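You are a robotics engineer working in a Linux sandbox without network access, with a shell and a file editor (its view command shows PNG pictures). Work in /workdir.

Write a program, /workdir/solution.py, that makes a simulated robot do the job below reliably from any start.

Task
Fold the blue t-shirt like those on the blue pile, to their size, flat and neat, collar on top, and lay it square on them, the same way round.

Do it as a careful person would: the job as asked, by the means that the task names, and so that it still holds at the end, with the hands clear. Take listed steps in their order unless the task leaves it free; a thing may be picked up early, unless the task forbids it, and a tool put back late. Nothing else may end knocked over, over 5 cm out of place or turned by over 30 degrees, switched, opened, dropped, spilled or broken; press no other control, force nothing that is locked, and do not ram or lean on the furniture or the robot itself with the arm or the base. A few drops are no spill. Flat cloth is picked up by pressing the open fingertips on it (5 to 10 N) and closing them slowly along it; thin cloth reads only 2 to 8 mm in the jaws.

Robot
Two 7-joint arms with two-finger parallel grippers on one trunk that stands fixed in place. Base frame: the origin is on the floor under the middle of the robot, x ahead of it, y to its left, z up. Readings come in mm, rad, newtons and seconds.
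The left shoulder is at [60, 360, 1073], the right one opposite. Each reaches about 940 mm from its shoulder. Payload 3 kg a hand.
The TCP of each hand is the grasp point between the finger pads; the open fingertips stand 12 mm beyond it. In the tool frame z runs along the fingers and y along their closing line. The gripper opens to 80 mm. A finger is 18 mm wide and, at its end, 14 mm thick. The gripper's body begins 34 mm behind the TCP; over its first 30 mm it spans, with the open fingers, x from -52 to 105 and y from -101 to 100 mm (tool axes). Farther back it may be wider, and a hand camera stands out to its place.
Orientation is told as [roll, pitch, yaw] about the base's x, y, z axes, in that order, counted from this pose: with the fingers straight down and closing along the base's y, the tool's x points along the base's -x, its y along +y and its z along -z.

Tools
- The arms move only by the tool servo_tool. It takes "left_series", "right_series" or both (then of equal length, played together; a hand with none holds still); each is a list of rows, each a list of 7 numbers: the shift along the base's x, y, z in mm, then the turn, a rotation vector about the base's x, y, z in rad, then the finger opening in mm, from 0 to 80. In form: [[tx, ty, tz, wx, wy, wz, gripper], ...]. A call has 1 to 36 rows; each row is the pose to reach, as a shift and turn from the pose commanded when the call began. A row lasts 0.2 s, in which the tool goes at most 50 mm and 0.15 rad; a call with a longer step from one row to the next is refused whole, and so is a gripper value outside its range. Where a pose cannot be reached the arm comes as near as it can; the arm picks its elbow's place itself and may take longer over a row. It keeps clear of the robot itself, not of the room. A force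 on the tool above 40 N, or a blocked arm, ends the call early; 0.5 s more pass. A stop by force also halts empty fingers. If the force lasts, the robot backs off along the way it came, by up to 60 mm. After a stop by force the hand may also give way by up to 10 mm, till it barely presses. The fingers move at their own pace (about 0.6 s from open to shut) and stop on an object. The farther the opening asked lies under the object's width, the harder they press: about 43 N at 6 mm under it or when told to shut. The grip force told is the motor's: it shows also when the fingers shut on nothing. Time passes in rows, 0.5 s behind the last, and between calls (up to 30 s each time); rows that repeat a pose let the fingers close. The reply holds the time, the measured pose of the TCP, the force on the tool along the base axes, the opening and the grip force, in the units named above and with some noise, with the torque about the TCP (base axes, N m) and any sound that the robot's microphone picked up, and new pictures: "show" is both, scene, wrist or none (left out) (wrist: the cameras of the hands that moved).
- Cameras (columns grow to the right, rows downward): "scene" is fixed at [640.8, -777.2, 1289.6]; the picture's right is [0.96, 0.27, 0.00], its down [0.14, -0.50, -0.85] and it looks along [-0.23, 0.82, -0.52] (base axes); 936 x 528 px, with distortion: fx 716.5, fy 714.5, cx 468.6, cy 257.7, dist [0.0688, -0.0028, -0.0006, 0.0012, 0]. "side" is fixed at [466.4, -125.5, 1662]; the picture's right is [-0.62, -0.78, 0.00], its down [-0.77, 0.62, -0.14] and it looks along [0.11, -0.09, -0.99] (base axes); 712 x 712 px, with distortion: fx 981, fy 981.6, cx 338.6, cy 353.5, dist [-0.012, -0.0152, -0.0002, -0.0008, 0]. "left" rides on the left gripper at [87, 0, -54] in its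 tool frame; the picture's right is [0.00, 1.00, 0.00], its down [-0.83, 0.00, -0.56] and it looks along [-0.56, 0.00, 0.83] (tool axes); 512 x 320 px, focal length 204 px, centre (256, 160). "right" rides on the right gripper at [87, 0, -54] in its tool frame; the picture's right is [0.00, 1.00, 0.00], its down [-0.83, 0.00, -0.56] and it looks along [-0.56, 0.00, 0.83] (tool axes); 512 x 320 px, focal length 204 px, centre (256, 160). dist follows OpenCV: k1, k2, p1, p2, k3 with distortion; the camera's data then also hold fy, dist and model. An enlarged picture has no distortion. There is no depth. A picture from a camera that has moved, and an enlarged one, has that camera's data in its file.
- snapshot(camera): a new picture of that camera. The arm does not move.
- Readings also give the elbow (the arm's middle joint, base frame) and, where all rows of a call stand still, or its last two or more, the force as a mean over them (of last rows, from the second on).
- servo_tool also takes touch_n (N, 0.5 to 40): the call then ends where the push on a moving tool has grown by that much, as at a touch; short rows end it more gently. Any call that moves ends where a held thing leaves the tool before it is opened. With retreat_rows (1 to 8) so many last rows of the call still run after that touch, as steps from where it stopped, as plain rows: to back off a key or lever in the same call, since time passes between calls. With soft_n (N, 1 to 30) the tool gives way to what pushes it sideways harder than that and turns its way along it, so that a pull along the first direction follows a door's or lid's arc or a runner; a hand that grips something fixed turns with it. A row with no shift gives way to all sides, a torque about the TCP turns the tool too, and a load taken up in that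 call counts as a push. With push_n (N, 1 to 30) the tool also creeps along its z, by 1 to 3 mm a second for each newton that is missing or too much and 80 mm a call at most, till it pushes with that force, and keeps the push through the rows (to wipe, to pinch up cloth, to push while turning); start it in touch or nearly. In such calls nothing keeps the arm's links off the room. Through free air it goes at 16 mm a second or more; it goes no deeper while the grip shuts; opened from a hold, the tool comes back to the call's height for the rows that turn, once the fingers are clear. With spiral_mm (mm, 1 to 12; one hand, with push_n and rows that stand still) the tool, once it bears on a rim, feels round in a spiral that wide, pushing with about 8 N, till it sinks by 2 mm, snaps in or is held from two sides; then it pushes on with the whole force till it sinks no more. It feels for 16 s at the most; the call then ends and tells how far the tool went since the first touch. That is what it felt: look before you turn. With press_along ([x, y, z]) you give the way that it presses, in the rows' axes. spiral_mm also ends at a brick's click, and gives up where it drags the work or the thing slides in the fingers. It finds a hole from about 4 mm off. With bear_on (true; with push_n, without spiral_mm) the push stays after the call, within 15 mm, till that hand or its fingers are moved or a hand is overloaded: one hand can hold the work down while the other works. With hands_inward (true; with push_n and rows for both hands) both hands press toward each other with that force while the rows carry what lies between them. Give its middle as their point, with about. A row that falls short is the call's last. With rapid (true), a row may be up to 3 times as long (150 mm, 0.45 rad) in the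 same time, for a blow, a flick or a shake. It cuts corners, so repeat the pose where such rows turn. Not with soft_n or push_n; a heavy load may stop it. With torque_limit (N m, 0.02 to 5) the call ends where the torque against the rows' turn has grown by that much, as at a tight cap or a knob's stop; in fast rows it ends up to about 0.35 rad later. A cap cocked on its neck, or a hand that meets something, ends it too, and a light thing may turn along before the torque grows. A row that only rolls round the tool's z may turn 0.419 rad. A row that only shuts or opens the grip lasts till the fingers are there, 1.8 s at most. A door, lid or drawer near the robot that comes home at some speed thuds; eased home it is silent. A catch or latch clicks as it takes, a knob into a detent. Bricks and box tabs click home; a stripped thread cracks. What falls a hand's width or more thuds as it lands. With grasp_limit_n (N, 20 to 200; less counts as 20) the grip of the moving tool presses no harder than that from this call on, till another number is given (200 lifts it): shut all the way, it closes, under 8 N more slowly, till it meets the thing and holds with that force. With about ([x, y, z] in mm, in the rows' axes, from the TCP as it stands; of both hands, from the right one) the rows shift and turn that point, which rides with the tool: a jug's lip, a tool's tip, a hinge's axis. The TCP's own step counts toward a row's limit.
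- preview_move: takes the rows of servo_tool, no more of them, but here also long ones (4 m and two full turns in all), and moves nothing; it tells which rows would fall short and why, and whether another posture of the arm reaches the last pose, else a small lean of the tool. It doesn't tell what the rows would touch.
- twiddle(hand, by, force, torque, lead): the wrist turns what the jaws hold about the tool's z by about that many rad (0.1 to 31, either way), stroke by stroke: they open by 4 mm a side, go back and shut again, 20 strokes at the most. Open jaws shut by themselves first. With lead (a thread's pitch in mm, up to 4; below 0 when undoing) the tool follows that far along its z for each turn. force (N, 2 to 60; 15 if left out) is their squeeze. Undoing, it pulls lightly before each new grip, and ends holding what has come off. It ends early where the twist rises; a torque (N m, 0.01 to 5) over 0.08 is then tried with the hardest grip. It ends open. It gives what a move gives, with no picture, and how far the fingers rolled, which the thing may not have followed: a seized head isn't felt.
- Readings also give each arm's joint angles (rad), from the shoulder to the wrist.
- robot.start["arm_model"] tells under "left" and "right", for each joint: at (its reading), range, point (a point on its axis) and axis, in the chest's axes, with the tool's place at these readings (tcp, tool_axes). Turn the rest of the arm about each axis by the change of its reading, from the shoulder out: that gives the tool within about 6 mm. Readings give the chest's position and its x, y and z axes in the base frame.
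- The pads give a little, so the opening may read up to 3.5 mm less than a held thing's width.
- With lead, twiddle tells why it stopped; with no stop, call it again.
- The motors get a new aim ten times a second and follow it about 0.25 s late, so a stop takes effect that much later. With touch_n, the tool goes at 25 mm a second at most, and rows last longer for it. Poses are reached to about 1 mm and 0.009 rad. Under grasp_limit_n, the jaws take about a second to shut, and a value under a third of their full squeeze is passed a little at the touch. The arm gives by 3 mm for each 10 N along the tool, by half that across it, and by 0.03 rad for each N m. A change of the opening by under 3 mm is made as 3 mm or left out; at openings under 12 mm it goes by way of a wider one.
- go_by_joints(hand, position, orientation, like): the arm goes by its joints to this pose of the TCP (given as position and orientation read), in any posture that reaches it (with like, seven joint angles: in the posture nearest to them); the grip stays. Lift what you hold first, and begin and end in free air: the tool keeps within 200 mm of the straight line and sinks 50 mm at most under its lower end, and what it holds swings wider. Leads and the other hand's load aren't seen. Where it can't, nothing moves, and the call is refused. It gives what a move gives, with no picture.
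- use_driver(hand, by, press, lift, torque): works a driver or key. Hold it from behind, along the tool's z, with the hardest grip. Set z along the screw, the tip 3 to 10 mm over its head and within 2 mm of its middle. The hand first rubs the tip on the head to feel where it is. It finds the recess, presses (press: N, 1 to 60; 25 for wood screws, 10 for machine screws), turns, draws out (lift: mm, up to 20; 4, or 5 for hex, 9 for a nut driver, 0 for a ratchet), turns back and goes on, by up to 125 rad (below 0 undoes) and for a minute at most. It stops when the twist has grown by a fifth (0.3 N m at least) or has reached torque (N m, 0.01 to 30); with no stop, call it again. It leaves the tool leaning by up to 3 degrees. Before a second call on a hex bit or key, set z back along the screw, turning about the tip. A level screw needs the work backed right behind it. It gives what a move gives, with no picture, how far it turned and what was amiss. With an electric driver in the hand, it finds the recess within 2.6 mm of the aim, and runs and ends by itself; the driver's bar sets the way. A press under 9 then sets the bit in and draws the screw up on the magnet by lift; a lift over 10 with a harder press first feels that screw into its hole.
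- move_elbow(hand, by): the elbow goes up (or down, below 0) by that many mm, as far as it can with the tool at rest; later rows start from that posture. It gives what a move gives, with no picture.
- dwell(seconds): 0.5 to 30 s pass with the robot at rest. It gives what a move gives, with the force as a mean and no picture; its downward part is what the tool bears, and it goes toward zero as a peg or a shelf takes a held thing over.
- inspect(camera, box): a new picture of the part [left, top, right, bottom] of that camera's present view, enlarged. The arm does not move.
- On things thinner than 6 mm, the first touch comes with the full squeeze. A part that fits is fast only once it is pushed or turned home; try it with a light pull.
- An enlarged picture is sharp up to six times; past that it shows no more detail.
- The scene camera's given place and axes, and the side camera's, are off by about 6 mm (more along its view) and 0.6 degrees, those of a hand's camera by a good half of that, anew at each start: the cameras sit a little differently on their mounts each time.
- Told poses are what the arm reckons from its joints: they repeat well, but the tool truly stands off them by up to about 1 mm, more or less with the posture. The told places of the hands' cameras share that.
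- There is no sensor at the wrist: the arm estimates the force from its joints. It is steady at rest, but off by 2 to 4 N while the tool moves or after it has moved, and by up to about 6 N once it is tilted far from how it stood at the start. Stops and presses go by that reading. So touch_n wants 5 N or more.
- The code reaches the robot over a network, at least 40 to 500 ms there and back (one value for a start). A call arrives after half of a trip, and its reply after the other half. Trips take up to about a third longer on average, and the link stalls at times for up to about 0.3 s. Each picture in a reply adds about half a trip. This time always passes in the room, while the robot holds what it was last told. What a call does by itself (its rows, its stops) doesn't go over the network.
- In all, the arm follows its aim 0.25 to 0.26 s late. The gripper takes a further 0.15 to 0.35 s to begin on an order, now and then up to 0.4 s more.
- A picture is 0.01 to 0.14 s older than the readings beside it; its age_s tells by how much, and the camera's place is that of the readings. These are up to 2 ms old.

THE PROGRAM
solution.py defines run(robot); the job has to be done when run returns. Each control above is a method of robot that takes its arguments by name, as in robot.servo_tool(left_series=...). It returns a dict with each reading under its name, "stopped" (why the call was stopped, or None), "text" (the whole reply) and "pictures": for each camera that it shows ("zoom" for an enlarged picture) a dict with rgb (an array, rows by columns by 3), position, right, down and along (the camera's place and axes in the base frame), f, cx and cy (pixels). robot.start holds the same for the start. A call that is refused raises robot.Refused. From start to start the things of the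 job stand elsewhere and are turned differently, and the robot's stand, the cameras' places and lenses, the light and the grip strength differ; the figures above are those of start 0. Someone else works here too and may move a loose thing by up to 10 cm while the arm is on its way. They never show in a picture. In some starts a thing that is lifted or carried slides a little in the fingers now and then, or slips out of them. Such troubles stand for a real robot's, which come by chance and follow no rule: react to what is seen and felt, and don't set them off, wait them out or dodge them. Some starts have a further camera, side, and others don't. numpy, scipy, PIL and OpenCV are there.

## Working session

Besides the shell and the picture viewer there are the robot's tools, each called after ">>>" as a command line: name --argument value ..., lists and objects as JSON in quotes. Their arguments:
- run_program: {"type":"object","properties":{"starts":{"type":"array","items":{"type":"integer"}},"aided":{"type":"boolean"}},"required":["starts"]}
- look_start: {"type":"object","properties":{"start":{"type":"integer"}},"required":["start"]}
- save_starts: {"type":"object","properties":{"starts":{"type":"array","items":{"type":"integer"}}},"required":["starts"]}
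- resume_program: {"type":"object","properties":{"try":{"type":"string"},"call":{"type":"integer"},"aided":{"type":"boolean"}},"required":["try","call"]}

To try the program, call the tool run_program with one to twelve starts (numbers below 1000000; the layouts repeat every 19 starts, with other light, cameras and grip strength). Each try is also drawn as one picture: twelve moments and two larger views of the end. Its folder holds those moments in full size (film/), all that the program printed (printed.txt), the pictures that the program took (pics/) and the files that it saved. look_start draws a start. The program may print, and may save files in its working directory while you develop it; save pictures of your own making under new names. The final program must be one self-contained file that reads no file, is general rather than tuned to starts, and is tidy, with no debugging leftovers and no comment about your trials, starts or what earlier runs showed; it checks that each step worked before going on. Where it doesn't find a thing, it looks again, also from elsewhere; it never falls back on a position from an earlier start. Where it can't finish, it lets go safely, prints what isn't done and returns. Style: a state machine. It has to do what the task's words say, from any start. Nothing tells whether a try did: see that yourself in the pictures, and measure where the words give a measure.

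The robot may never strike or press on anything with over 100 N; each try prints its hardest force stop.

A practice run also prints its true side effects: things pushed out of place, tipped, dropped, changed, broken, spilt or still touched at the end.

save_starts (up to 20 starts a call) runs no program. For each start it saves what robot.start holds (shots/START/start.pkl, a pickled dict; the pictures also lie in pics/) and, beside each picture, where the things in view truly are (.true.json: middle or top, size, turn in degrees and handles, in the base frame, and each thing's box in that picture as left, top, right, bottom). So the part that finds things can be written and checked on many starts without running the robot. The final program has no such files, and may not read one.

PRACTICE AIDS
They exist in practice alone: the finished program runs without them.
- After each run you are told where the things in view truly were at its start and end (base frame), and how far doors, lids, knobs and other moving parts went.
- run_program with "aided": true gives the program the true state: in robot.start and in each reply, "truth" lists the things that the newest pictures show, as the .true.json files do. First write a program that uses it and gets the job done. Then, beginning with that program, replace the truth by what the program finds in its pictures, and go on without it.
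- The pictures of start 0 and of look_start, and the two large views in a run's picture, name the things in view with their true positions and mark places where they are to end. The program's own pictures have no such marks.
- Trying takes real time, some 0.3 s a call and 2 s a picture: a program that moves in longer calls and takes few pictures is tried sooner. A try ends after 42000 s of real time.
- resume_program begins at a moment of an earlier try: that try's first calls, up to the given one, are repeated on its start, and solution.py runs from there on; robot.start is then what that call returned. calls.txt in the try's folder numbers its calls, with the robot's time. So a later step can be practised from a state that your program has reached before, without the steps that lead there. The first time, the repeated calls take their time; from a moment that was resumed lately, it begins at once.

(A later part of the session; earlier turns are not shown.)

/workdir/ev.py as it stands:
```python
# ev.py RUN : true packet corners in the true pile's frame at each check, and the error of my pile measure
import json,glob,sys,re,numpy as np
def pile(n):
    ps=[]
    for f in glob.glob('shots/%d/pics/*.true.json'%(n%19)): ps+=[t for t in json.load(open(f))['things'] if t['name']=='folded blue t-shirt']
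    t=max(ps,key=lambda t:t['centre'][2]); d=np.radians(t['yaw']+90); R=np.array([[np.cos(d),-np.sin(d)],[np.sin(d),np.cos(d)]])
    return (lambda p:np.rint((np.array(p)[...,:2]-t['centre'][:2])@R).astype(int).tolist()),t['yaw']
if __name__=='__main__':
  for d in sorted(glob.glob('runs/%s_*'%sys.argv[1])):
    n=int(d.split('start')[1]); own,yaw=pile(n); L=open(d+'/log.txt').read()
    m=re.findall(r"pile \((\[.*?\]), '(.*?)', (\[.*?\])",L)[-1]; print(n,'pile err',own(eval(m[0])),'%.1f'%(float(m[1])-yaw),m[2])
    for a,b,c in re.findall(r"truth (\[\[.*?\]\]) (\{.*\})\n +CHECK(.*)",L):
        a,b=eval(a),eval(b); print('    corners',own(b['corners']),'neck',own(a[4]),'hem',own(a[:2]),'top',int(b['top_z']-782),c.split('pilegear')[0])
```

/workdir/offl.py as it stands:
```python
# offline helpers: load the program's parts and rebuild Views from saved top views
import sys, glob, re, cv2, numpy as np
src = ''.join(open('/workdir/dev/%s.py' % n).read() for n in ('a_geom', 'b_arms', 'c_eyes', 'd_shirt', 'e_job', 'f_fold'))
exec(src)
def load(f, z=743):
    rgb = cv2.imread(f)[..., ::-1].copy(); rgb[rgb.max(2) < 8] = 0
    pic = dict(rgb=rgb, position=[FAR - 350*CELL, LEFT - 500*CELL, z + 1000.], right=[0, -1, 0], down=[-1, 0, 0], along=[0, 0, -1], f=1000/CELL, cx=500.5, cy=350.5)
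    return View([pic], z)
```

```bash
cd /workdir && cat dev/e_job.py
```

```text
# ---------------------------------------------------------------- the job

TOUCH = 13.0  # height of the TCP when the fingertips touch
SHIRT_LENGTH = 427.0
HEM_SPAN = 284.0
NEAREST = 250.0  # cloth hangs no nearer to the robot than this
WORK_DEPTH = 675.0  # of the free room behind the table's edge
CLOSE_LEAN = 0.22
CREEP = 1.5  # per row, where the fingertips may meet the table
GATHER = 50.0  # the opening with which the folded packet is pinched
LAYING_PATH = ((1.1, 1.08), (0.82, 0.93), (0.5, 0.69), (0.23, 0.42), (0.05, 0.23))  # along, up; in packet lengths
RISES = ((0.6, 0.9, 1, 1, 1), (0.25, 0.35, 0.55, 0.85, 1), (0.2, 0.2, 0.25, 0.4, 1))  # ways up, steepest first
MOST_LIFTS = 135  # the job is given up after so many pinches
LIFTS_TO_REFOLD = 40  # the shirt is taken off the pile again only if so many are left


def hand_line(left, right):
    """The direction from the right hand's place to the left one's."""
    return np.pi / 2 + wrap(angle(left - right) - np.pi / 2)


def area_points(outline):
    """Points spread over the edge and the inside of an outline."""
    outline = np.asarray(outline, "f4")
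    low, high = outline.min(0), outline.max(0)
    grid = np.mgrid[low[0]:high[0]:35, low[1]:high[1]:35].reshape(2, -1).T
    inner = [p for p in grid if cv2.pointPolygonTest(outline, tuple(p), True) > 15]
    return np.vstack([resample(outline, 25)[0], *inner])


def trapezium(near, near_half, far, far_half):
    return area_points([[near, -near_half], [far, -far_half], [far, far_half], [near, near_half]])


class Job:
    """The state machine: each state does one step, checks it and returns the next state."""

    def __init__(self, robot):
        self.robot, self.arms = robot, Arms(robot)
        self.holding, self.twist = set(), {}
        self.lifts = self.misses = self.ropes = self.spreads = self.hem_lays = self.folds = 0
        self.table = self.pile = self.pile_top = None
        self.shirt = self.grip = self.axis = self.spot = self.packet = None
        self.clutter = self.room = None
        self.pile_moved = self.pile_fresh = self.laid = False

    # ------------------------------------------------------------ looking

    def go(self, goals):
        """Take hands to their poses; one that is idle and empty goes aside.

        Arms that get in each other's way go aside one at a time and try again.
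        """
        aside = {h: parked(h) for h in HANDS if h not in self.holding}
        level = self.table + 160 if self.table else max(self.arms.pose[h][2] for h in HANDS)
        if self.arms.travel({**aside, **goals}, level):
            return True
        for hand in 2 * list(aside):
            self.arms.travel({hand: aside[hand]}, level)
        return self.arms.travel({**aside, **goals}, level)

    def snapshot(self, hand):
        picture = self.robot.snapshot(camera=hand)["pictures"][hand]
        return {**picture, "rgb": picture["rgb"][:FINGERS_ROW]}

    def photograph(self, hand, eye, zooms=ZOOMS):
        """Pictures with the hand's camera looking straight down from eye."""
        pose = np.array([0, 0, 0, -SIDE[hand] * np.pi, 0.55, 0, 80])
        pose[:3] = eye - tool_axes(pose) @ CAMERA
        other = balls(OTHER[hand], self.arms.pose[OTHER[hand]])
        while self.holding and gap(balls(hand, pose), other) < 50 and abs(pose[1] - eye[1]) < 250:
            pose[1] += 25 * SIDE[hand]
        self.go({hand: pose})
        return [self.snapshot(hand)] + [self.robot.inspect(camera=hand, box=box)["pictures"]["zoom"] for box in zooms]

    def look(self, hand="right", above=3.0, over=None):
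        """See the work place anew with a free hand's camera, and find the shirt in it."""
        x, y = (max(self.edge + 120, 430), self.middle[1] + 50 * len(self.holding)) if over is None else over
        for eye in ([x, y], [x - 90, y - 100], [x + 100, y + 200]):
            view = View(self.photograph(hand, at(eye, self.table + (540 if self.holding else 580))), self.table + above)
            top = view.shown_at(self.pile.outline(), self.pile_top)
            pile = filled(cv2.convexHull(np.vstack([self.pile.outline(), top]).astype("f4"))[:, 0])
            in_place = grown(view.blue | view.yellow | ~view.seen, 32)[filled(top)].mean() > 0.96
            self.pile_moved = not (self.holding or in_place)
            cloth = blobs(view.blue & ~grown(pile, 10) & self.worktop, 4000)
            if cloth:
                self.shirt = Patch(view, cloth[0])
                if not self.holding:
                    self.map_clutter(view, self.shirt.mask)
                return self.shirt
        self.shirt = None
        return None

    def map_clutter(self, view, shirt):
        """Note what else stands on the table, and how much room is left round it."""
        things = view.seen & ~view.green & ~view.grey & ~grown(shirt, 8) & (GRID[..., 0] > self.edge + 15)
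        self.clutter = self.clutter & ~(view.seen & ~grown(shirt, 8))
        for thing in blobs(things, 150):
            self.clutter |= thing
        taken = self.clutter | filled(self.pile.outline()) | (~self.worktop & (GRID[..., 0] > self.edge))
        self.room = CELL * (ndi.distance_transform_edt(~taken) - ndi.distance_transform_edt(taken))

    def heights(self, points):
        """How high things may stand at these places."""
        own = self.pile.own(points[:, :2]) - [self.pile.length / 2, 0]
        on_pile = np.all(np.abs(own) < [self.pile.length / 2 + 15, self.pile.width / 2 + 15], axis=1)
        return np.where(on_pile, self.pile_top + 5, self.table + 55 * self.clutter[cell(points)])

    def find_spot(self, footprint, reaches, directions, inside, least=0.0):
        """The frame in which a footprint keeps clearest of other things and within the arms' reach.

        reaches holds (hand, point, farthest); the points inside have to be well on the table,
        and at least that far ahead of the robot.
        """
        origins = GRID[::7, ::7].reshape(-1, 2)
        origins = origins[(np.abs(origins[:, 0] - self.edge - 130) < 150)
                          & (np.abs(origins[:, 1] - self.middle[1]) < 400)]
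        best = (np.inf, None)
        for direction in directions:
            places = origins[:, None] + footprint @ turn(direction).T
            cost = np.sum(np.clip(20 - self.room[cell(places)], 0, None) ** 2, 1) / 60
            cost += np.sum(np.clip(self.edge + 20 - places[..., 0], 0, None), 1) / 15
            cost += 40 * abs(direction - np.mean(directions))
            nearest = origins[:, 0] + np.min(np.asarray(inside) @ turn(direction)[0])
            cost += 30 * np.clip(max(self.edge + 35, least) - nearest, 0, None) + 0.7 * (origins[:, 0] - self.edge)
            for hand, point, farthest in reaches:
                away = np.linalg.norm(origins + turn(direction) @ point - shoulder(hand)[:2], axis=1)
                cost += 2 * np.clip(away - farthest, 0, None) + 0.5 * np.clip(330 - away, 0, None)
                cost += 0.1 * np.clip(away - farthest + 80, 0, None)
            if cost.min() < best[0]:
                best = (cost.min(), Frame(origins[np.argmin(cost)], direction))
        return best[1]

    # ------------------------------------------------------------ handling

    def plan(self, grips, slack=np.pi / 2, base=None):
        """(cost, poses) for pinching at {hand: (place, yaw)}, or None."""
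        z = (base or self.table) + TOUCH + 2
        return plan_pinch({h: (at(xy, z), yaw) for h, (xy, yaw) in grips.items()}, slack, self.heights,
                          {h: self.arms.pose[h] for h in self.holding})

    def plan_pair(self, first, second):
        """Poses for a pinch with both hands, if possible the left one at the first place; or None."""
        for left, right in ((first, second), (second, first)):
            line = hand_line(left, right)
            if -0.5 < line < np.pi + 0.2 and min(left[0], right[0]) > self.edge + 12:
                plan = self.plan({"left": (left, line - np.pi), "right": (right, line)})
                if plan and arms_gap({h: pose + 110 * np.eye(7)[2] for h, pose in plan[1].items()}) > 5:
                    return plan[1]
        return None

    def pinch(self, poses, opening=36.0):
        """Press the open fingertips on the cloth and close them; True if every hand has cloth."""
        arms = self.arms
        self.lifts += 1
        self.misses += 1
        high = {h: np.r_[pose[:2], pose[2] + 110, pose[3:6], opening] for h, pose in poses.items()}
        if not (self.go(high) and arms.move({h: {"z": poses[h][2] + 65} for h in poses})):
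            return False
        for hand, pose in poses.items():
            for _ in range(2):
                arms.move({hand: {"z": pose[2] + 7}, "step": 10}, {hand: {"z": pose[2] - 4}, "step": CREEP}, touch_n=5)
                if arms.pose[hand][2] < pose[2] + 30:
                    break
        still = {h: {} for h in poses}
        shut = {h: {"grip": 0} for h in poses}
        touched = {h: arms.pose[h][2] for h in poses}
        if not arms.move({**still, "rows": 4}, {**shut, "rows": 5}, {**still, "rows": 2}, push_n=7):
            arms.move({h: {"z": min(arms.pose[h][2], touched[h] - 2)} for h in poses}, {**still, "rows": 4})
        self.holding |= set(poses)
        line = hand_line(arms.place("left"), arms.place("right"))
        self.twist.update({h: arms.pose[h][3] - line for h in poses})
        if self.has_cloth(poses):
            self.misses = 0
        return not self.misses

    def has_cloth(self, hands):
        return all(self.arms.width(h) > 0.6 for h in hands)

    def carry(self, *legs, **options):
        """Move with cloth in the fingers; True if it is still there."""
        return self.arms.move(*legs, **options) and self.has_cloth(self.holding)

    def let_go(self, hands, opening=30.0):
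        hands = list(hands)
        self.holding -= set(hands)
        if hands:
            self.arms.move({**{h: {"grip": opening} for h in hands}, "rows": 1},
                           {**{h: {} for h in hands}, "rows": 3},
                           {**{h: {"z": self.arms.pose[h][2] + 60} for h in hands}, "step": 25})

    def pair_leg(self, middle, line, span, z, **options):
        """A leg that has the hands span apart on a line; close together, their wrists lean apart."""
        return {**{h: {"p": at(middle + SIDE[h] * span / 2 * heading(line), z), "yaw": line + self.twist[h],
                       "lean": -SIDE[h] * heading(line) * CLOSE_LEAN * (span < 200)} for h in HANDS}, **options}

    def close_pair(self, frame, span):
        """Poses for pinching close together, on either side of a frame's origin."""
        line = frame.direction + np.pi / 2
        return {h: within_reach(h, np.array([*frame.place([0, SIDE[h] * span / 2]), self.table + TOUCH + 2,
                                             line - np.pi * (h == "left"),
                                             *(-SIDE[h] * CLOSE_LEAN * heading(line)), 40.0])) for h in HANDS}

    def above_things(self, legs, cover=0.0):
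        """The legs, raised where the hands would come down on the table, the pile or the clutter.

        The grippers' bodies also keep above a cover of that thickness.
        """
        lowest = np.vstack([FINGERTIPS * [2, 1, 1], UNDERSIDE + [0, 0, cover]])
        for k, leg in enumerate(legs):
            for hand, rows in self.arms.rows(legs[:k + 1]).items():
                for pose in rows[-2:] if hand in leg and "p" in leg[hand] else ():
                    deep = sunk(pose - 8 * np.eye(7)[2], lowest, self.heights)
                    leg[hand]["p"] = at(leg[hand]["p"], max(leg[hand]["p"][2], pose[2] + deep if deep else 0))
        return legs

    @staticmethod
    def farthest(leg):
        return max(dist(leg[h]["p"][:2], shoulder(h)[:2]) for h in HANDS)

    def span(self):
        return dist(self.arms.place("left")[:2], self.arms.place("right")[:2])

    def hang(self, over, aim, height, span):
        """Lift the cloth with both hands till it hangs over a place, the hands on the line aim.

        Cloth that need not turn is peeled off the table, so that it is not dragged along the pile.
        """
        arms = self.arms
        left, right = arms.place("left")[:2], arms.place("right")[:2]
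        middle, apart, line = (left + right) / 2, dist(left, right), hand_line(left, right)
        ways, low = [], min(arms.pose[h][2] for h in HANDS)
        for twist in (self.twist, {"left": -np.pi, "right": 0.0}):
            for rise in RISES if abs(aim - line) > 0.5 else RISES[1:]:
                self.twist = twist
                legs = [{h: {"z": max(arms.pose[h][2], self.table + 100)} for h in HANDS}]
                for t, part in zip(np.linspace(0, 1, 5), rise):
                    legs.append(self.pair_leg(middle + (over - middle) * t, line + (aim - line) * t,
                                              apart + (span - apart) * t, max(self.table + height * part, low)))
                    for h in HANDS:
                        legs[-1][h]["lean"] = arms.pose[h][4:6] * min(1.0, 2 - 2 * part)
                ways.append((min(arms.clearance(legs), 20), legs, twist))
        clear, legs, self.twist = max(ways, key=lambda way: way[0])
        return clear > -10 and self.carry(*legs)

    def lay(self, spot, aim, depth, span, far):
        """Touch the hanging cloth down that far along a spot, and draw it out to the spot's origin.

        An end that comes to the table's edge is then set back from it.
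        """
        def leg(along, height, back=0.0, **options):
            leg = self.pair_leg(spot.place([along, 0]), aim, span, self.table + height, **options)
            for hand in HANDS:
                leg[hand]["p"] += max(0.0, self.edge + 50 - leg[hand]["p"][0]) * back * np.array([1, 0, 1 - back])
            return leg

        while far > 220 and self.farthest(leg(far, 0)) > 905:
            far -= 10
        return self.carry(*self.above_things([
            leg(far, depth + 50), leg(far, depth + 50, rows=3), leg(far - 10, depth, step=30),
            leg(far - 55, min(depth - 35, far - 20), step=30), leg(90, 105, step=35), leg(30, 50, step=35),
            leg(0, 30, step=20), leg(0, 30, 0.5, step=20), leg(0, 25, 1.0, step=20)]))

    def spread_spot(self, span, depth):
        ends = [[0, span / 2], [0, -span / 2]]
        reaches = [("left", ends[0], 820), ("right", ends[1], 820), ("left", [depth, span / 2], 900),
                   ("right", [depth, -span / 2], 900), ("left", [330, 145], 840), ("right", [330, -145], 840)]
        shape = [[-15, span / 2], [-15, -span / 2], [100, -175], [depth, -175], [depth, 175], [100, 175]]
        return self.find_spot(area_points(shape), reaches, np.linspace(-0.2, 0.3, 6), np.add(ends, [60, 0]),
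                              NEAREST + 80)

    # ------------------------------------------------------------ states: finding the things

    def survey(self):
        """Find the mat, the table's height and its edge."""
        z = min(self.arms.pose[h][2] for h in HANDS)
        for x, y in ((430, -20), (370, 100), (480, -150), (650, 0)):
            pictures = [self.photograph("right", np.array([x, y - shift, 1340.0]), ())[0] for shift in (0, 220)]
            rows, columns = cell([[x + 380, y + 150], [x + 50, y - 370]])
            rough = level_of(pictures, GRID[rows[0]:rows[1], columns[0]:columns[1]], np.arange(z - 550, z - 50, 5.0))
            mat = View(pictures, rough).mat()
            if mat is None:
                continue
            bare = np.minimum(ndi.distance_transform_edt(mat) * CELL, 90)
            away = np.linalg.norm(GRID - shoulder("right")[:2], axis=2)
            spot = GRID[np.unravel_index(np.argmax(bare - np.abs(away - 600) / 8), bare.shape)]
            self.table = self.feel("right", spot, rough + 45, rough - 90)
            mat = self.table and View(pictures, self.table).mat()
            if mat is not None:
                low, high = np.percentile(GRID[mat], [0.2, 99.8], axis=0)
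                self.edge, self.middle = low[0] - 22, (low + high) / 2 + [0, 130]
                self.worktop = np.all((GRID > low - [150, 0]) & (GRID < high + [80, 330]), axis=2)
                self.clutter = np.zeros_like(self.worktop)
                self.arms.bound = self.edge + WORK_DEPTH
                return self.find_pile
        print("Not done: the table's mat was not found.")
        return None

    def feel(self, hand, place, highest, lowest):
        """The height of the surface at a place, by touch; None if nothing is met."""
        pose = within_reach(hand, np.array([*place, highest + TOUCH, -SIDE[hand] * 1.7, 0, 0, 20]))
        self.go({hand: pose + [0, 0, 100, 0, 0, 0, 0]})
        self.arms.move({hand: aim_at(pose)})
        self.arms.move({hand: {"z": lowest + TOUCH}, "step": CREEP}, touch_n=6)
        return self.arms.place(hand)[2] - TOUCH if self.arms.now["stopped"] else None

    def pile_pictures(self, near):
        return self.photograph("left", at([max(near[0] - 20, 400), near[1]], self.table + 540))

    def measure_pile(self, pictures, top):
        """The pile's rectangle, from its fold toward its collar; None if nothing like it shows."""
        view = View(pictures, top - 8)
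        parts = [part for cloth in blobs(view.blue, 20000) for part in lobes(view.with_print(cloth), 70)]
        patches = [Patch(view, cloth) for part in parts for cloth in blobs(part & view.blue, 15000)]
        found = [as_pile(patch, self.pile) for patch in patches if patch.motif]
        return max(filter(None, found), key=lambda pile: pile.fill, default=None)

    def find_pile(self):
        """Tell the pile from the crumpled shirt by its straight sides, and feel its height."""
        for shift in (300, 100, 500, -100):
            eye = [self.edge + 200, min(self.middle[1] + shift, 350)]
            pile = self.measure_pile(self.pile_pictures(eye), self.table + 40)
            if not pile:
                continue
            pictures = self.pile_pictures(pile.middle())
            top = self.feel("left", pile.middle(), self.table + 85, self.table + 8)
            pile = top and self.measure_pile(pictures, top)
            if pile:
                self.pile, self.pile_top, self.pile_fresh = pile, top, True
                return self.assess
        print("Not done: the pile of folded shirts was not found.")
        return None

    # ------------------------------------------------------------ states: spreading the shirt, face down

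    def assess(self):
        """With empty hands, see how the shirt lies and choose the next step."""
        laid_hem = sum(self.arms.place(h)[:2] for h in HANDS) / 2 if self.hem_lays and self.holding else None
        self.let_go(self.holding)
        if self.lifts > MOST_LIFTS:
            print("Not done: the shirt could not be spread, folded and laid on the pile.")
            return None
        if not self.look():
            return self.clear_pile
        if self.pile_moved and not self.pile_fresh:
            return self.find_pile
        self.pile_fresh = False
        hem = find_hem(self.shirt, laid_hem)
        state = hem is not None and self.misses < 5 and self.choose_by_hem(hem)
        if not state and self.shirt.area > 60000 and self.spreads < 6 and self.misses < 7:
            state = self.choose_pair()
        return state or self.hang_by_corner

    def choose_by_hem(self, hem):
        """The next step for a shirt whose hem shows, or None."""
        direction = angle(hem[0] - hem[1]) - np.pi / 2
        frame = Frame(hem.mean(0) - SHIRT_LENGTH * heading(direction), direction)
        if not self.shirt.motif and abs(wrap(direction)) < 0.7:
            if self.lies_flat(frame):
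                self.folds = 0
                return self.fold_sides
            if self.hem_lays:
                return self.choose_sleeves(frame)
        if self.hem_lays > 2:
            return None
        depth = 12 + 7 * (self.misses % 3)
        places = [self.shirt.inside_edge(tip - 16 * side * heading(direction + np.pi / 2) + 8 * heading(direction), 0)
                  - depth * heading(direction) for side, tip in zip((1, -1), hem)]
        self.grip = self.plan_pair(*places)
        return self.grip and self.hang_by_hem

    def choose_sleeves(self, frame):
        """Hanging by its sleeves brings the shirt's front and back into line."""
        self.grip = self.plan_pair(*(self.shirt.inside_edge(frame.place(tip), 18 + 7 * (self.misses % 3))
                                     for tip in self.shirt.side_tips(frame, 125)))
        return self.spread if self.grip and self.spreads < 7 else None

    def lies_flat(self, frame):
        """Find the shirt's axis, from its collar; True if the outline is that of an open shirt."""
        fit, neck = find_neck(self.shirt, frame)
        axis = Frame(neck, angle(frame.place([SHIRT_LENGTH, 0]) - neck))
        own = axis.own(self.shirt.edge)
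        bands = [own[np.abs(own[:, 0] - along) < 20, 1] for along in (120, 250, 340)]
        if fit < 0.79 - 0.012 * self.spreads or own[:, 0].max() < 380 or min(map(len, bands)) < 10:
            return False
        self.axis = Frame(neck, axis.direction + (bands[2].max() + bands[2].min()) / 2 / 340)
        return all(np.ptp(band) > 298 and min(band.max(), -band.min()) > 135 for band in bands)

    def corner_places(self):
        """(worth, tip, place to pinch) for the corners of the shirt that lie well on the table."""
        found = []
        for sharpness, tip in self.shirt.corners():
            place = tip + (26 + 14 * (self.misses % 3)) * self.shirt.inward(tip)
            if place[0] > self.edge + 15:
                found.append((sharpness - max(0.0, 40 - self.room[cell(place)]) / 15, tip, place))
        return found

    def choose_pair(self):
        """Choose a corner that hung lowest, a sleeve if possible, and the one farthest from it."""
        corners = self.corner_places()
        lowest = [(worth + tip[0] / 120 - 1.5 * self.shirt.is_plain(tip), tip, place)
                  for worth, tip, place in corners if tip[0] > self.shirt.centre[0] + 40]
        pairs = [(a[0] + b[0] + dist(a[1], b[1]) / 110, a[2], b[2])
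                 for a in lowest for b in corners if dist(a[1], b[1]) > 260 and b[1][0] < a[1][0]]
        for _, a, b in sorted(pairs, key=lambda pair: -pair[0])[:5]:
            self.grip = self.plan_pair(a, b)
            if self.grip:
                return self.spread
        return None

    def best_corner(self, hand, merit):
        """Poses for pinching the corner of most merit that the hand can get at."""
        best = (-np.inf, None)
        for worth, tip, place in self.corner_places():
            if all(dist(tip, self.arms.place(h)[:2]) > 140 for h in self.holding):
                plan = self.plan({hand: (place, yaw_to_face(hand, place - tip))})
                if plan:
                    best = max(best, (worth + merit(tip) - 0.03 * plan[0], plan[1]), key=lambda item: item[0])
        return best[1]

    def hang_by_corner(self):
        """Begin anew from a corner in the right hand: a far one, which was not held last, or after a miss another."""
        self.ropes = 2 if self.lifts > 3 and self.shirt.area < 50000 else 1
        self.spreads = self.hem_lays = 0
        self.grip = self.best_corner("right", lambda tip: tip @ heading(self.misses) / 150 * (self.lifts > 0))
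        return self.draw_out

    def draw_out(self):
        """Hang the shirt from the right hand and draw it out on the table like a rope."""
        if not (self.grip and self.pinch(self.grip, 44)):
            self.lifts += not self.grip
            return self.assess
        self.ropes -= 1
        reaches = [("right", [410, 0], 850), ("left", [410, 0], 790), ("right", [0, 0], 780)]
        spot = self.find_spot(trapezium(-30, 50, 440, 100), reaches, np.linspace(0.5, 1.3, 9), [[-20, 50]])

        def leg(along, height, **options):
            return {"right": {"p": at(spot.place([along, 0]), self.table + height), "yaw": spot.direction,
                              "lean": (0, 0)}, **options}

        if not self.carry({"right": {"z": self.table + 400}}, leg(410, 570), leg(410, 570, rows=2), leg(380, 490),
                          leg(0, 130, step=35)):
            return self.recover
        self.twist["right"] = 0.0
        return self.take_tail

    def take_tail(self):
        """Take the drawn-out shirt by its other end, which is a true corner."""
        if not self.look("left"):
            return self.recover
        held = self.arms.place("right")[:2]
        drawn_out = np.linalg.norm(self.shirt.edge - held, axis=1).max() > 290
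        if self.ropes <= (0 if drawn_out else -2):
            self.grip = self.best_corner("left", lambda tip: dist(tip, held) / 150)
            return self.spread
        self.carry({"right": {"z": self.table + 60}})
        self.let_go(["right"], 60)
        self.grip = self.best_corner("right", lambda tip: dist(tip, held) / 150)
        return self.draw_out

    def spread(self):
        """Stretch the shirt between two of its corners and lay it out toward the robot."""
        if not self.grip:
            return self.recover
        if not self.pinch(self.grip, 44):
            self.let_go(self.grip, 44)
            return self.take_tail if self.holding and self.misses < 3 else self.recover
        self.spreads, self.hem_lays = self.spreads + 1, 0
        spot = self.spread_spot(450, 330)
        over, aim = spot.place([230, 0]), spot.direction + np.pi / 2
        if not self.hang(over, aim, 500, np.clip(self.span(), 240, 440)):
            return self.recover
        self.arms.move(self.pair_leg(over, aim, 470, self.table + 500, step=20), touch_n=6)
        span = self.span() - 20
        depth = 330 if span > 400 else 430
        spot = self.spread_spot(span, depth)
        laid = self.has_cloth(HANDS) and self.lay(spot, spot.direction + np.pi / 2, depth, span, depth + 30)
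        return self.assess if laid else self.recover

    def recover(self):
        """After a slip or a stop, put the shirt down on the free part of the mat."""
        kept = [h for h in ("right", "left") if h in self.holding and self.has_cloth([h])][:1]
        self.let_go(self.holding - set(kept), 60)
        self.lifts += 1
        for hand in kept:
            self.go({})
            spot = self.find_spot(trapezium(0, 130, 300, 130), [(hand, [230, 0], 800)], [0.0], [[0, 0]])
            self.arms.move({hand: {"z": self.table + 560}}, {hand: {"p": at(spot.place([230, 0]), self.table + 560)}},
                           {hand: {"p": at(spot.place([70, 0]), self.table + 110)}})
        return self.assess

    def hem_leg(self, along, height, **options):
        return self.pair_leg(self.spot.place([along, 0]), self.spot.direction + np.pi / 2, HEM_SPAN,
                             self.table + height, **options)

    def hang_by_hem(self):
        """Hang the shirt by its hem, lay its chest down, and see which face is up."""
        if not self.pinch(self.grip, 34):
            return self.assess
        self.hem_lays += 1
        reaches = [(h, [SHIRT_LENGTH - 17, HEM_SPAN / 2 * SIDE[h]], 885) for h in HANDS]
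        fingers = [[along, across] for along in range(300, 420, 20) for across in (183, -183)]
        spot = self.spot = self.find_spot(np.vstack([area_points(OUTLINE), fingers]), reaches,
                                          np.linspace(-0.4, 0.4, 9), [[50, 70], [50, -70]], NEAREST + 160)
        leg, first = self.hem_leg, max(-45.0, NEAREST - spot.origin[0])
        if not (self.hang(spot.place([130, 0]), spot.direction + np.pi / 2, 500, HEM_SPAN)
                and self.carry(leg(first, 500), leg(first, 500, rows=3), leg(first + 10, 420, step=30),
                               leg(35, 385, step=30), leg(245, 185, step=30))):
            return self.recover
        chest = round_about(spot.place([125, 0]), 90)
        for hand in HANDS:
            if blobs(View([self.snapshot(hand)], self.table + 8).yellow & chest, 500):
                return self.lay_sideways
        return self.lay_away

    def lay_away(self):
        """Draw the shirt out away from the robot."""
        end = SHIRT_LENGTH - 10
        self.carry(*self.above_things([self.hem_leg(end - 55, 66, step=30), self.hem_leg(end, 22, step=20)]))
        return self.assess

    def lay_sideways(self):
        """Lay the hem's corners one behind the other, so that the hands can change places."""
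        ends = [[0, HEM_SPAN / 2], [0, -HEM_SPAN / 2]]
        reaches = [(h, end, 860) for h in HANDS for end in ends]
        spot = self.find_spot(trapezium(-60, 170, 300, 160), reaches, [0.1 - np.pi / 2], ends, NEAREST + 120)
        aim = spot.direction + np.pi / 2
        self.twist = {"left": -np.pi, "right": 0.7}
        laid = (self.carry(self.hem_leg(190, 470)) and self.hang(spot.place([150, 0]), aim, 470, HEM_SPAN)
                and self.lay(spot, aim, 410, HEM_SPAN, 270))
        return self.assess if laid else self.recover
```

```bash
cd /workdir && cat rep.py raw.py repv.py; cat /tmp/ck.py; ls runs | tail -5; nproc; (time python3 rep.py 037) 2>&1 | tail -150
```

```text
# rep.py RUN : rebuild every (strip, pile, packet, stack) of an unaided run, print the checks, save crops in /tmp/rep_RUN.pkl
import sys; RUN=sys.argv[1]
exec(open('/workdir/raw.py').read())
from multiprocessing import Pool
def crop(v,c,a,w=250,h=280,S=1.0):
    u,vv=np.meshgrid(np.arange(w)-w/2,np.arange(h)-h/2); X=Frame(c,a).place(np.dstack([-vv/S,-u/S]))
    im=cv2.remap(v.rgb[...,::-1].copy(),((LEFT-X[...,1])/CELL).astype('f4'),((FAR-X[...,0])/CELL).astype('f4'),cv2.INTER_CUBIC); return cv2.convertScaleAbs(im,alpha=125/im.mean())
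def events(d):
    fs=sorted(glob.glob(d+'/pics/*.png'),key=lambda f:int(os.path.basename(f).split('_')[0]))[4:]; out=[]
    for f in fs:
        if 'zoom' in f: out[-1].append(f)
        else: out.append([f])
    return out
def one(d):
    E=events(d); code=''.join((('L' if 'left' in e[0] else 'R') if len(e)>1 else ('l' if 'left' in e[0] else 'r')) for e in E); n=d.split('start')[1]
    P=lambda k:[pic(f) for f in E[k]]; j=Job(R); j.pile_top=779; j.pile=j.measure_pile(P(code.index('LLR')+1),779); rows=[]
    for m in re.finditer('RlrLL(lrL)?',code):
        k=m.start(); r=dict(n=n,k=k,d=d); s='%s@%d'%(n,k)
        p=j.pile=j.measure_pile(P(k+3),779) or j.pile
        def shirt(k,z):
            v=View(P(k),z); top=v.shown_at(p.outline(),779); pm=filled(cv2.convexHull(np.vstack([p.outline(),top]).astype('f4'))[:,0]); return Patch(v,blobs(v.blue&~grown(pm,10),4000)[0])
        st=Oblong(shirt(k,746),0.0); nk=st.own(find_neck(st.patch,st)[1])[1]; s+=' strip %.0fx%.0f nk %.0f'%(st.length,st.width,nk); r['strip']=crop(st.patch.view,st.middle(),st.direction,250,280,.58)
        q=shirt(k+4,755); pk=Oblong(q,p.by_print(q).direction if q.motif else 0); r['packet']=crop(q.view,pk.middle(),pk.direction)
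        def pr(q,o):
            if not q.motif: return 'no print'
            ch=p.by_print(q); return 'skew %.2f %s'%(wrap(ch.direction-o.direction),(o.own(ch.place([p.length,0]))-[o.length,0]).round().astype(int).tolist())+('' if j.print_as_on_pile(q,o) else '*')
        s+=' | pk dL %.0f%s dW %.0f out %.0f%s %s'%(pk.length-p.length,'' if -12<pk.length-p.length<32 else '*',pk.width-p.width,pk.overhang(q.edge)[1],'' if j.as_wide_as_pile(pk) else '*',pr(q,pk))
        if m[1]:
            j.pile_pictures=lambda n:P(k+7); w=j.stack(); r['stack']=crop(w.view,p.middle(),p.direction)
            added=p.own(np.vstack([p.outline(),w.edge[~grown(p.patch.mask,2)[cell(w.edge)]]])); fit,c=find_collar(w.view,Frame(p.place([p.length,0]),p.direction))
            s+=' | near %.0f far %.0f l %.0f r %.0f%s %s col %.2f %s%s'%(-added[:,0].min(),added[:,0].max()-p.length,added[:,1].max()-p.width/2,-added[:,1].min()-p.width/2,'' if j.flush_with_pile(w) else '*',pr(w,p),fit,c.tolist(),'' if j.collar_in_middle(w) else '*')
        r['s']=s; rows.append(r)
    return n,len(E),rows
if __name__=='__main__':
    out=[]
    for n,c,rows in Pool(6).map(one,sorted(glob.glob('/workdir/runs/%s_*'%RUN))):
        out+=rows; print('\n'.join(r['s'] for r in rows) or '%s none (%d events)'%(n,c))
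    pickle.dump(out,open('/tmp/rep_%s.pkl'%RUN,'wb'))
# helpers: rebuild picture groups from a run's pics/
exec(open('/workdir/offl.py').read())
import json,pickle,os
def pic(f):
    j=json.load(open(f[:-4]+'.json')); im=cv2.imread(f)[...,::-1].copy(); j['rgb']=im if 'zoom' in f else im[:FINGERS_ROW]; j['file']=f; return j
def groups(d,most=999):
    fs=sorted(glob.glob(d+'/pics/*.png'),key=lambda f:int(os.path.basename(f).split('_')[0])); return [[pic(g) for g in fs[i:i+3]] for i in [i for i in range(len(fs)-2) if 'zoom' not in fs[i] and 'zoom' in fs[i+1]][:most]]
class R: start=pickle.load(open('/workdir/shots/0/start.pkl','rb'))
import pickle,sys,cv2,numpy as np
D=pickle.load(open('/tmp/rep_%s.pkl'%sys.argv[1],'rb')); keys=sys.argv[2].split(','); nc=int(sys.argv[3]); cols=[]
for r in D:
    t=r['s'].split()[0]
    if t in sys.argv[4:] or 'last' in sys.argv and r is [x for x in D if x['n']==r['n']][-1]:
        c=np.vstack([r.get(k,r['strip']*0) for k in keys]); cv2.putText(c,t,(3,14),0,.5,(0,0,255),1); cols.append(c)
cols+=[cols[0]*0]*(-len(cols)%nc)
cv2.imwrite('v/a.jpg',np.vstack([np.hstack(cols[i:i+nc]) for i in range(0,len(cols),nc)]),[1,90])
exec(open('/workdir/raw.py').read())
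import ev
for t in pickle.load(open('/tmp/trip.pkl','rb')):
    G=groups(t['d']); k=t['k']; j=Job(R); j.pile_top=t['top']; j.pile=j.measure_pile(G[1],t['top']); j.pile=p=j.measure_pile(G[k-2],t['top']); j.pile_pictures=lambda n:G[k]; st=j.stack()
    if not st: continue
    own=ev.pile(t['n'])[0]; fit,c=find_collar(st.view,Frame(p.place([p.length,0]),p.direction))
    added = np.vstack([p.outline(), st.edge[~grown(p.patch.mask, 2)[cell(st.edge)]]])
    ch=st.motif and p.by_print(st)
    print(t['n'],'flush',int(j.flush_with_pile(st)),p.overhang(added).round(),round(np.ptp(p.own(added)[:,1])-p.width),'print',int(j.collar_as_on_pile(st,p)),ch and ('%.2f'%wrap(ch.direction-p.direction),(p.own(ch.place([p.length,0]))-[p.length,0]).round()),'collar %.2f'%fit,c,'true',own(t['views'][2][3]),own(t['corners']))
037_start184
037_start185
037_start186
037_start187
037_start188
2
171@29 strip 430x183 nk 9 | pk dL 9 dW 7 out 4 skew -0.06 [13, -9] | near 3 far 4 l 17 r 15* skew -0.06 [6, -13] col 0.73 [-12, -4]
171@83 strip 434x165 nk 15 | pk dL -6 dW -11 out 3 skew 0.01 [13, 0] | near 3 far 0 l 0 r 13 skew -0.01 [-4, -6] col 0.62 [-24, -12]
173@43 strip 427x184 nk 0 | pk dL -3 dW 13 out 3 skew 0.03 [8, 6] | near 0 far 3 l 16 r 13 skew 0.03 [-4, 10] col 0.81 [-8, 0]
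174@13 strip 431x172 nk 3 | pk dL -13* dW 1 out 4 skew 0.04 [23, 12]
174@35 strip 437x179 nk 0 | pk dL -1 dW 6 out 7 skew -0.05 [7, -8] | near 2 far 3 l 14 r 9 skew 0.01 [-7, 5] col 0.75 [-24, 2]
177@23 strip 450x178 nk 0 | pk dL -4 dW 2 out 3 skew 0.14 [-3, 17]*
177@42 strip 436x168 nk 0 | pk dL 5 dW -1 out 2 skew -0.00 [11, -3] | near 0 far 11 l 5 r 1 skew -0.01 [5, -5] col 0.62 [-12, -4]
178@13 strip 441x168 nk -3 | pk dL 4 dW -6 out 4 skew -0.04 [15, -17] | near 4 far 0 l 4 r 11 skew -0.02 [1, -10] col 0.68 [-22, -12]
181@20 strip 435x187 nk -3 | pk dL -11 dW 27 out 18* skew 0.12 [38, -17]*
181@46 strip 436x192 nk -3 | pk dL 21 dW 21 out 7* skew 0.03 [9, -10]
181@62 strip 410x185 nk -0 | pk dL -10 dW 8 out 4 skew 0.07 [12, 7] | near 0 far 5 l 27 r 7* skew 0.17 [-5, 27]* col 0.69 [-4, -14]
181@82 strip 434x183 nk 6 | pk dL -2 dW 10 out 5 skew -0.07 [11, -20] | near 2 far 4 l 9 r 15 skew 0.02 [2, -2] col 0.81 [-20, -4]
183@58 strip 436x184 nk 3 | pk dL -7 dW 1 out 5 skew -0.03 [9, -5] | near 0 far 0 l 14 r 16 skew -0.00 [-4, 1] col 0.66 [-24, 6]
183@83 strip 435x179 nk 6 | pk dL 10 dW 1 out 4 skew 0.16 [6, 25]*
183@106 strip 439x181 nk 12 | pk dL -10 dW 5 out 5 skew 0.00 [3, -4] | near 0 far 5 l 14 r 16 skew -0.04 [0, -8] col 0.60 [-4, 50]*
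183@132 strip 440x161 nk -3 | pk dL -4 dW -7 out 3 skew 0.02 [4, 4] | near 0 far 0 l 12 r 12 skew 0.06 [-5, 13] col 0.41 [2, -26]*
184@12 strip 444x178 nk -3 | pk dL 11 dW 4 out 2 skew -0.03 [13, -6] | near 3 far 2 l 20 r 3* skew 0.02 [4, 5] col 0.71 [-18, 14]
184@64 strip 435x179 nk 3 | pk dL -3 dW 17 out 2 skew 0.22 [-9, 35]*
184@96 strip 438x184 nk -0 | pk dL 4 dW 8 out 8 skew -0.04 [13, -12] | near 2 far 1 l 15 r 12 skew 0.03 [3, -2] col 0.70 [-10, 8]
185@20 strip 433x178 nk 6 | pk dL -4 dW 0 out 3 skew -0.01 [15, 10] | near 3 far 5 l 17 r 0 skew 0.10 [4, 31]* col 0.91 [-16, 32]*
185@41 strip 434x168 nk 3 | pk dL -8 dW -6 out 3 skew 0.10 [15, 18] | near 4 far 4 l 10 r 0 skew 0.08 [2, 21] col 0.78 [-20, 24]*
185@66 strip 441x186 nk -3 | pk dL -17* dW 8 out 3 skew -0.09 [17, -19]
185@83 strip 441x176 nk 6 | pk dL -4 dW 5 out 2 skew 0.15 [7, 26]*
185@101 strip 442x185 nk 6 | pk dL 10 dW 6 out 3 skew 0.05 [13, 12] | near 6 far 7 l 18 r 10 skew 0.09 [7, 20] col 0.92 [-16, 22]*
185@128 strip 437x187 nk 3 | pk dL -2 dW 7 out 5 skew -0.02 [8, -4] | near 14 far 0 l 27 r 12* skew 0.05 [-9, 8] col 0.77 [-32, 10]
186@18 strip 430x169 nk 0 | pk dL 6 dW -2 out 3 skew -0.02 [9, -9] | near 5 far 0 l 0 r 19 skew 0.03 [-1, 0] col 0.92 [-20, 2]
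187@12 strip 445x177 nk -9 | pk dL -7 dW 3 out 4 skew -0.01 [17, -13] | near 0 far 10 l 19 r 12* skew -0.02 [10, -11] col 0.85 [-4, 0]
187@30 strip 445x169 nk -6 | pk dL 1 dW -1 out 6 skew -0.08 [8, -20] | near 0 far 0 l 13 r 4 skew -0.03 [1, -11] col 0.90 [-22, -2]
188@15 strip 422x168 nk -18 | pk dL 0 dW -1 out 2 skew 0.03 [11, 0] | near 2 far 13 l 11 r 5 skew 0.03 [1, 5] col 0.64 [-16, 0]

real	1m9.169s
user	1m35.583s
sys	0m2.021s
```

```bash
cd /workdir && for d in runs/037_* runs/036_* runs/034_*; do echo $d $(stat -c %y $d/calls.txt | cut -c6-19) first: $(ls -tr $d/pics/*.png | head -1 | xargs stat -c %y | cut -c6-19) calls $(wc -l < $d/calls.txt) pics $(ls $d/pics/*.png | wc -l) $(tail -1 $d/calls.txt | cut -c1-40); done
```

```text
runs/037_start171 01-01 00:00:00 first: 01-01 00:00:00 calls 862 pics 233 862 2612.6 s servo_tool
runs/037_start173 01-01 00:00:00 first: 01-01 00:00:00 calls 433 pics 121 433 1320.8 s servo_tool
runs/037_start174 01-01 00:00:00 first: 01-01 00:00:00 calls 364 pics 107 364 1082.0 s servo_tool
runs/037_start177 01-01 00:00:00 first: 01-01 00:00:00 calls 403 pics 120 403 1164.0 s servo_tool
runs/037_start178 01-01 00:00:00 first: 01-01 00:00:00 calls 153 pics 51 153 433.9 s servo_tool
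runs/037_start181 01-01 00:00:00 first: 01-01 00:00:00 calls 736 pics 210 736 2430.8 s servo_tool
runs/037_start183 01-01 00:00:00 first: 01-01 00:00:00 calls 1220 pics 338 1220 3531.6 s servo_tool
runs/037_start184 01-01 00:00:00 first: 01-01 00:00:00 calls 851 pics 240 851 2970.9 s servo_tool
runs/037_start185 01-01 00:00:00 first: 01-01 00:00:00 calls 1140 pics 318 1140 3325.4 s servo_tool
runs/037_start186 01-01 00:00:00 first: 01-01 00:00:00 calls 185 pics 60 185 500.0 s servo_tool
runs/037_start187 01-01 00:00:00 first: 01-01 00:00:00 calls 297 pics 90 297 887.4 s go_by_joints
runs/037_start188 01-01 00:00:00 first: 01-01 00:00:00 calls 171 pics 55 171 507.8 s servo_tool
runs/036_start134 01-01 00:00:00 first: 01-01 00:00:00 calls 205 pics 67 205 620.2 s servo_tool
runs/036_start137 01-01 00:00:00 first: 01-01 00:00:00 calls 152 pics 52 152 443.4 s servo_tool
runs/036_start141 01-01 00:00:00 first: 01-01 00:00:00 calls 237 pics 73 237 724.7 s servo_tool
runs/036_start144 01-01 00:00:00 first: 01-01 00:00:00 calls 246 pics 76 246 679.0 s servo_tool
runs/036_start146 01-01 00:00:00 first: 01-01 00:00:00 calls 446 pics 128 446 1279.8 s servo_tool
runs/036_start148 01-01 00:00:00 first: 01-01 00:00:00 calls 580 pics 193 580 742.0 s servo_tool
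runs/036_start151 01-01 00:00:00 first: 01-01 00:00:00 calls 252 pics 77 252 705.6 s servo_tool
runs/036_start152 01-01 00:00:00 first: 01-01 00:00:00 calls 366 pics 105 366 1266.4 s servo_tool
runs/036_start161 01-01 00:00:00 first: 01-01 00:00:00 calls 188 pics 61 188 537.1 s servo_tool
runs/036_start164 01-01 00:00:00 first: 01-01 00:00:00 calls 378 pics 106 378 1185.8 s servo_tool
runs/036_start168 01-01 00:00:00 first: 01-01 00:00:00 calls 386 pics 108 386 1266.6 s servo_tool
runs/036_start169 01-01 00:00:00 first: 01-01 00:00:00 calls 935 pics 561 935 1940.1 s servo_tool
runs/034_start133 01-01 00:00:00 first: 01-01 00:00:00 calls 392 pics 113 392 1241.3 s servo_tool
runs/034_start135 01-01 00:00:00 first: 01-01 00:00:00 calls 181 pics 60 181 510.7 s servo_tool
runs/034_start136 01-01 00:00:00 first: 01-01 00:00:00 calls 140 pics 49 140 383.2 s go_by_joints
runs/034_start138 01-01 00:00:00 first: 01-01 00:00:00 calls 181 pics 60 181 559.3 s servo_tool
runs/034_start139 01-01 00:00:00 first: 01-01 00:00:00 calls 207 pics 67 207 638.2 s servo_tool
runs/034_start140 01-01 00:00:00 first: 01-01 00:00:00 calls 287 pics 90 287 824.4 s servo_tool
runs/034_start142 01-01 00:00:00 first: 01-01 00:00:00 calls 190 pics 66 190 499.8 s servo_tool
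runs/034_start143 01-01 00:00:00 first: 01-01 00:00:00 calls 216 pics 67 216 652.0 s servo_tool
runs/034_start145 01-01 00:00:00 first: 01-01 00:00:00 calls 172 pics 58 172 552.1 s servo_tool
runs/034_start147 01-01 00:00:00 first: 01-01 00:00:00 calls 216 pics 67 216 627.0 s servo_tool
runs/034_start149 01-01 00:00:00 first: 01-01 00:00:00 calls 220 pics 68 220 702.4 s go_by_joints
runs/034_start150 01-01 00:00:00 first: 01-01 00:00:00 calls 349 pics 106 349 1021.9 s servo_tool
```

```bash
cd /workdir && python3 repv.py 037 strip,packet,stack 7 171@29 173@43 181@62 181@82 183@58 183@106 184@12 184@96 185@20 185@101 185@128 187@12 177@42 178@13
```

```text
(no output)
```

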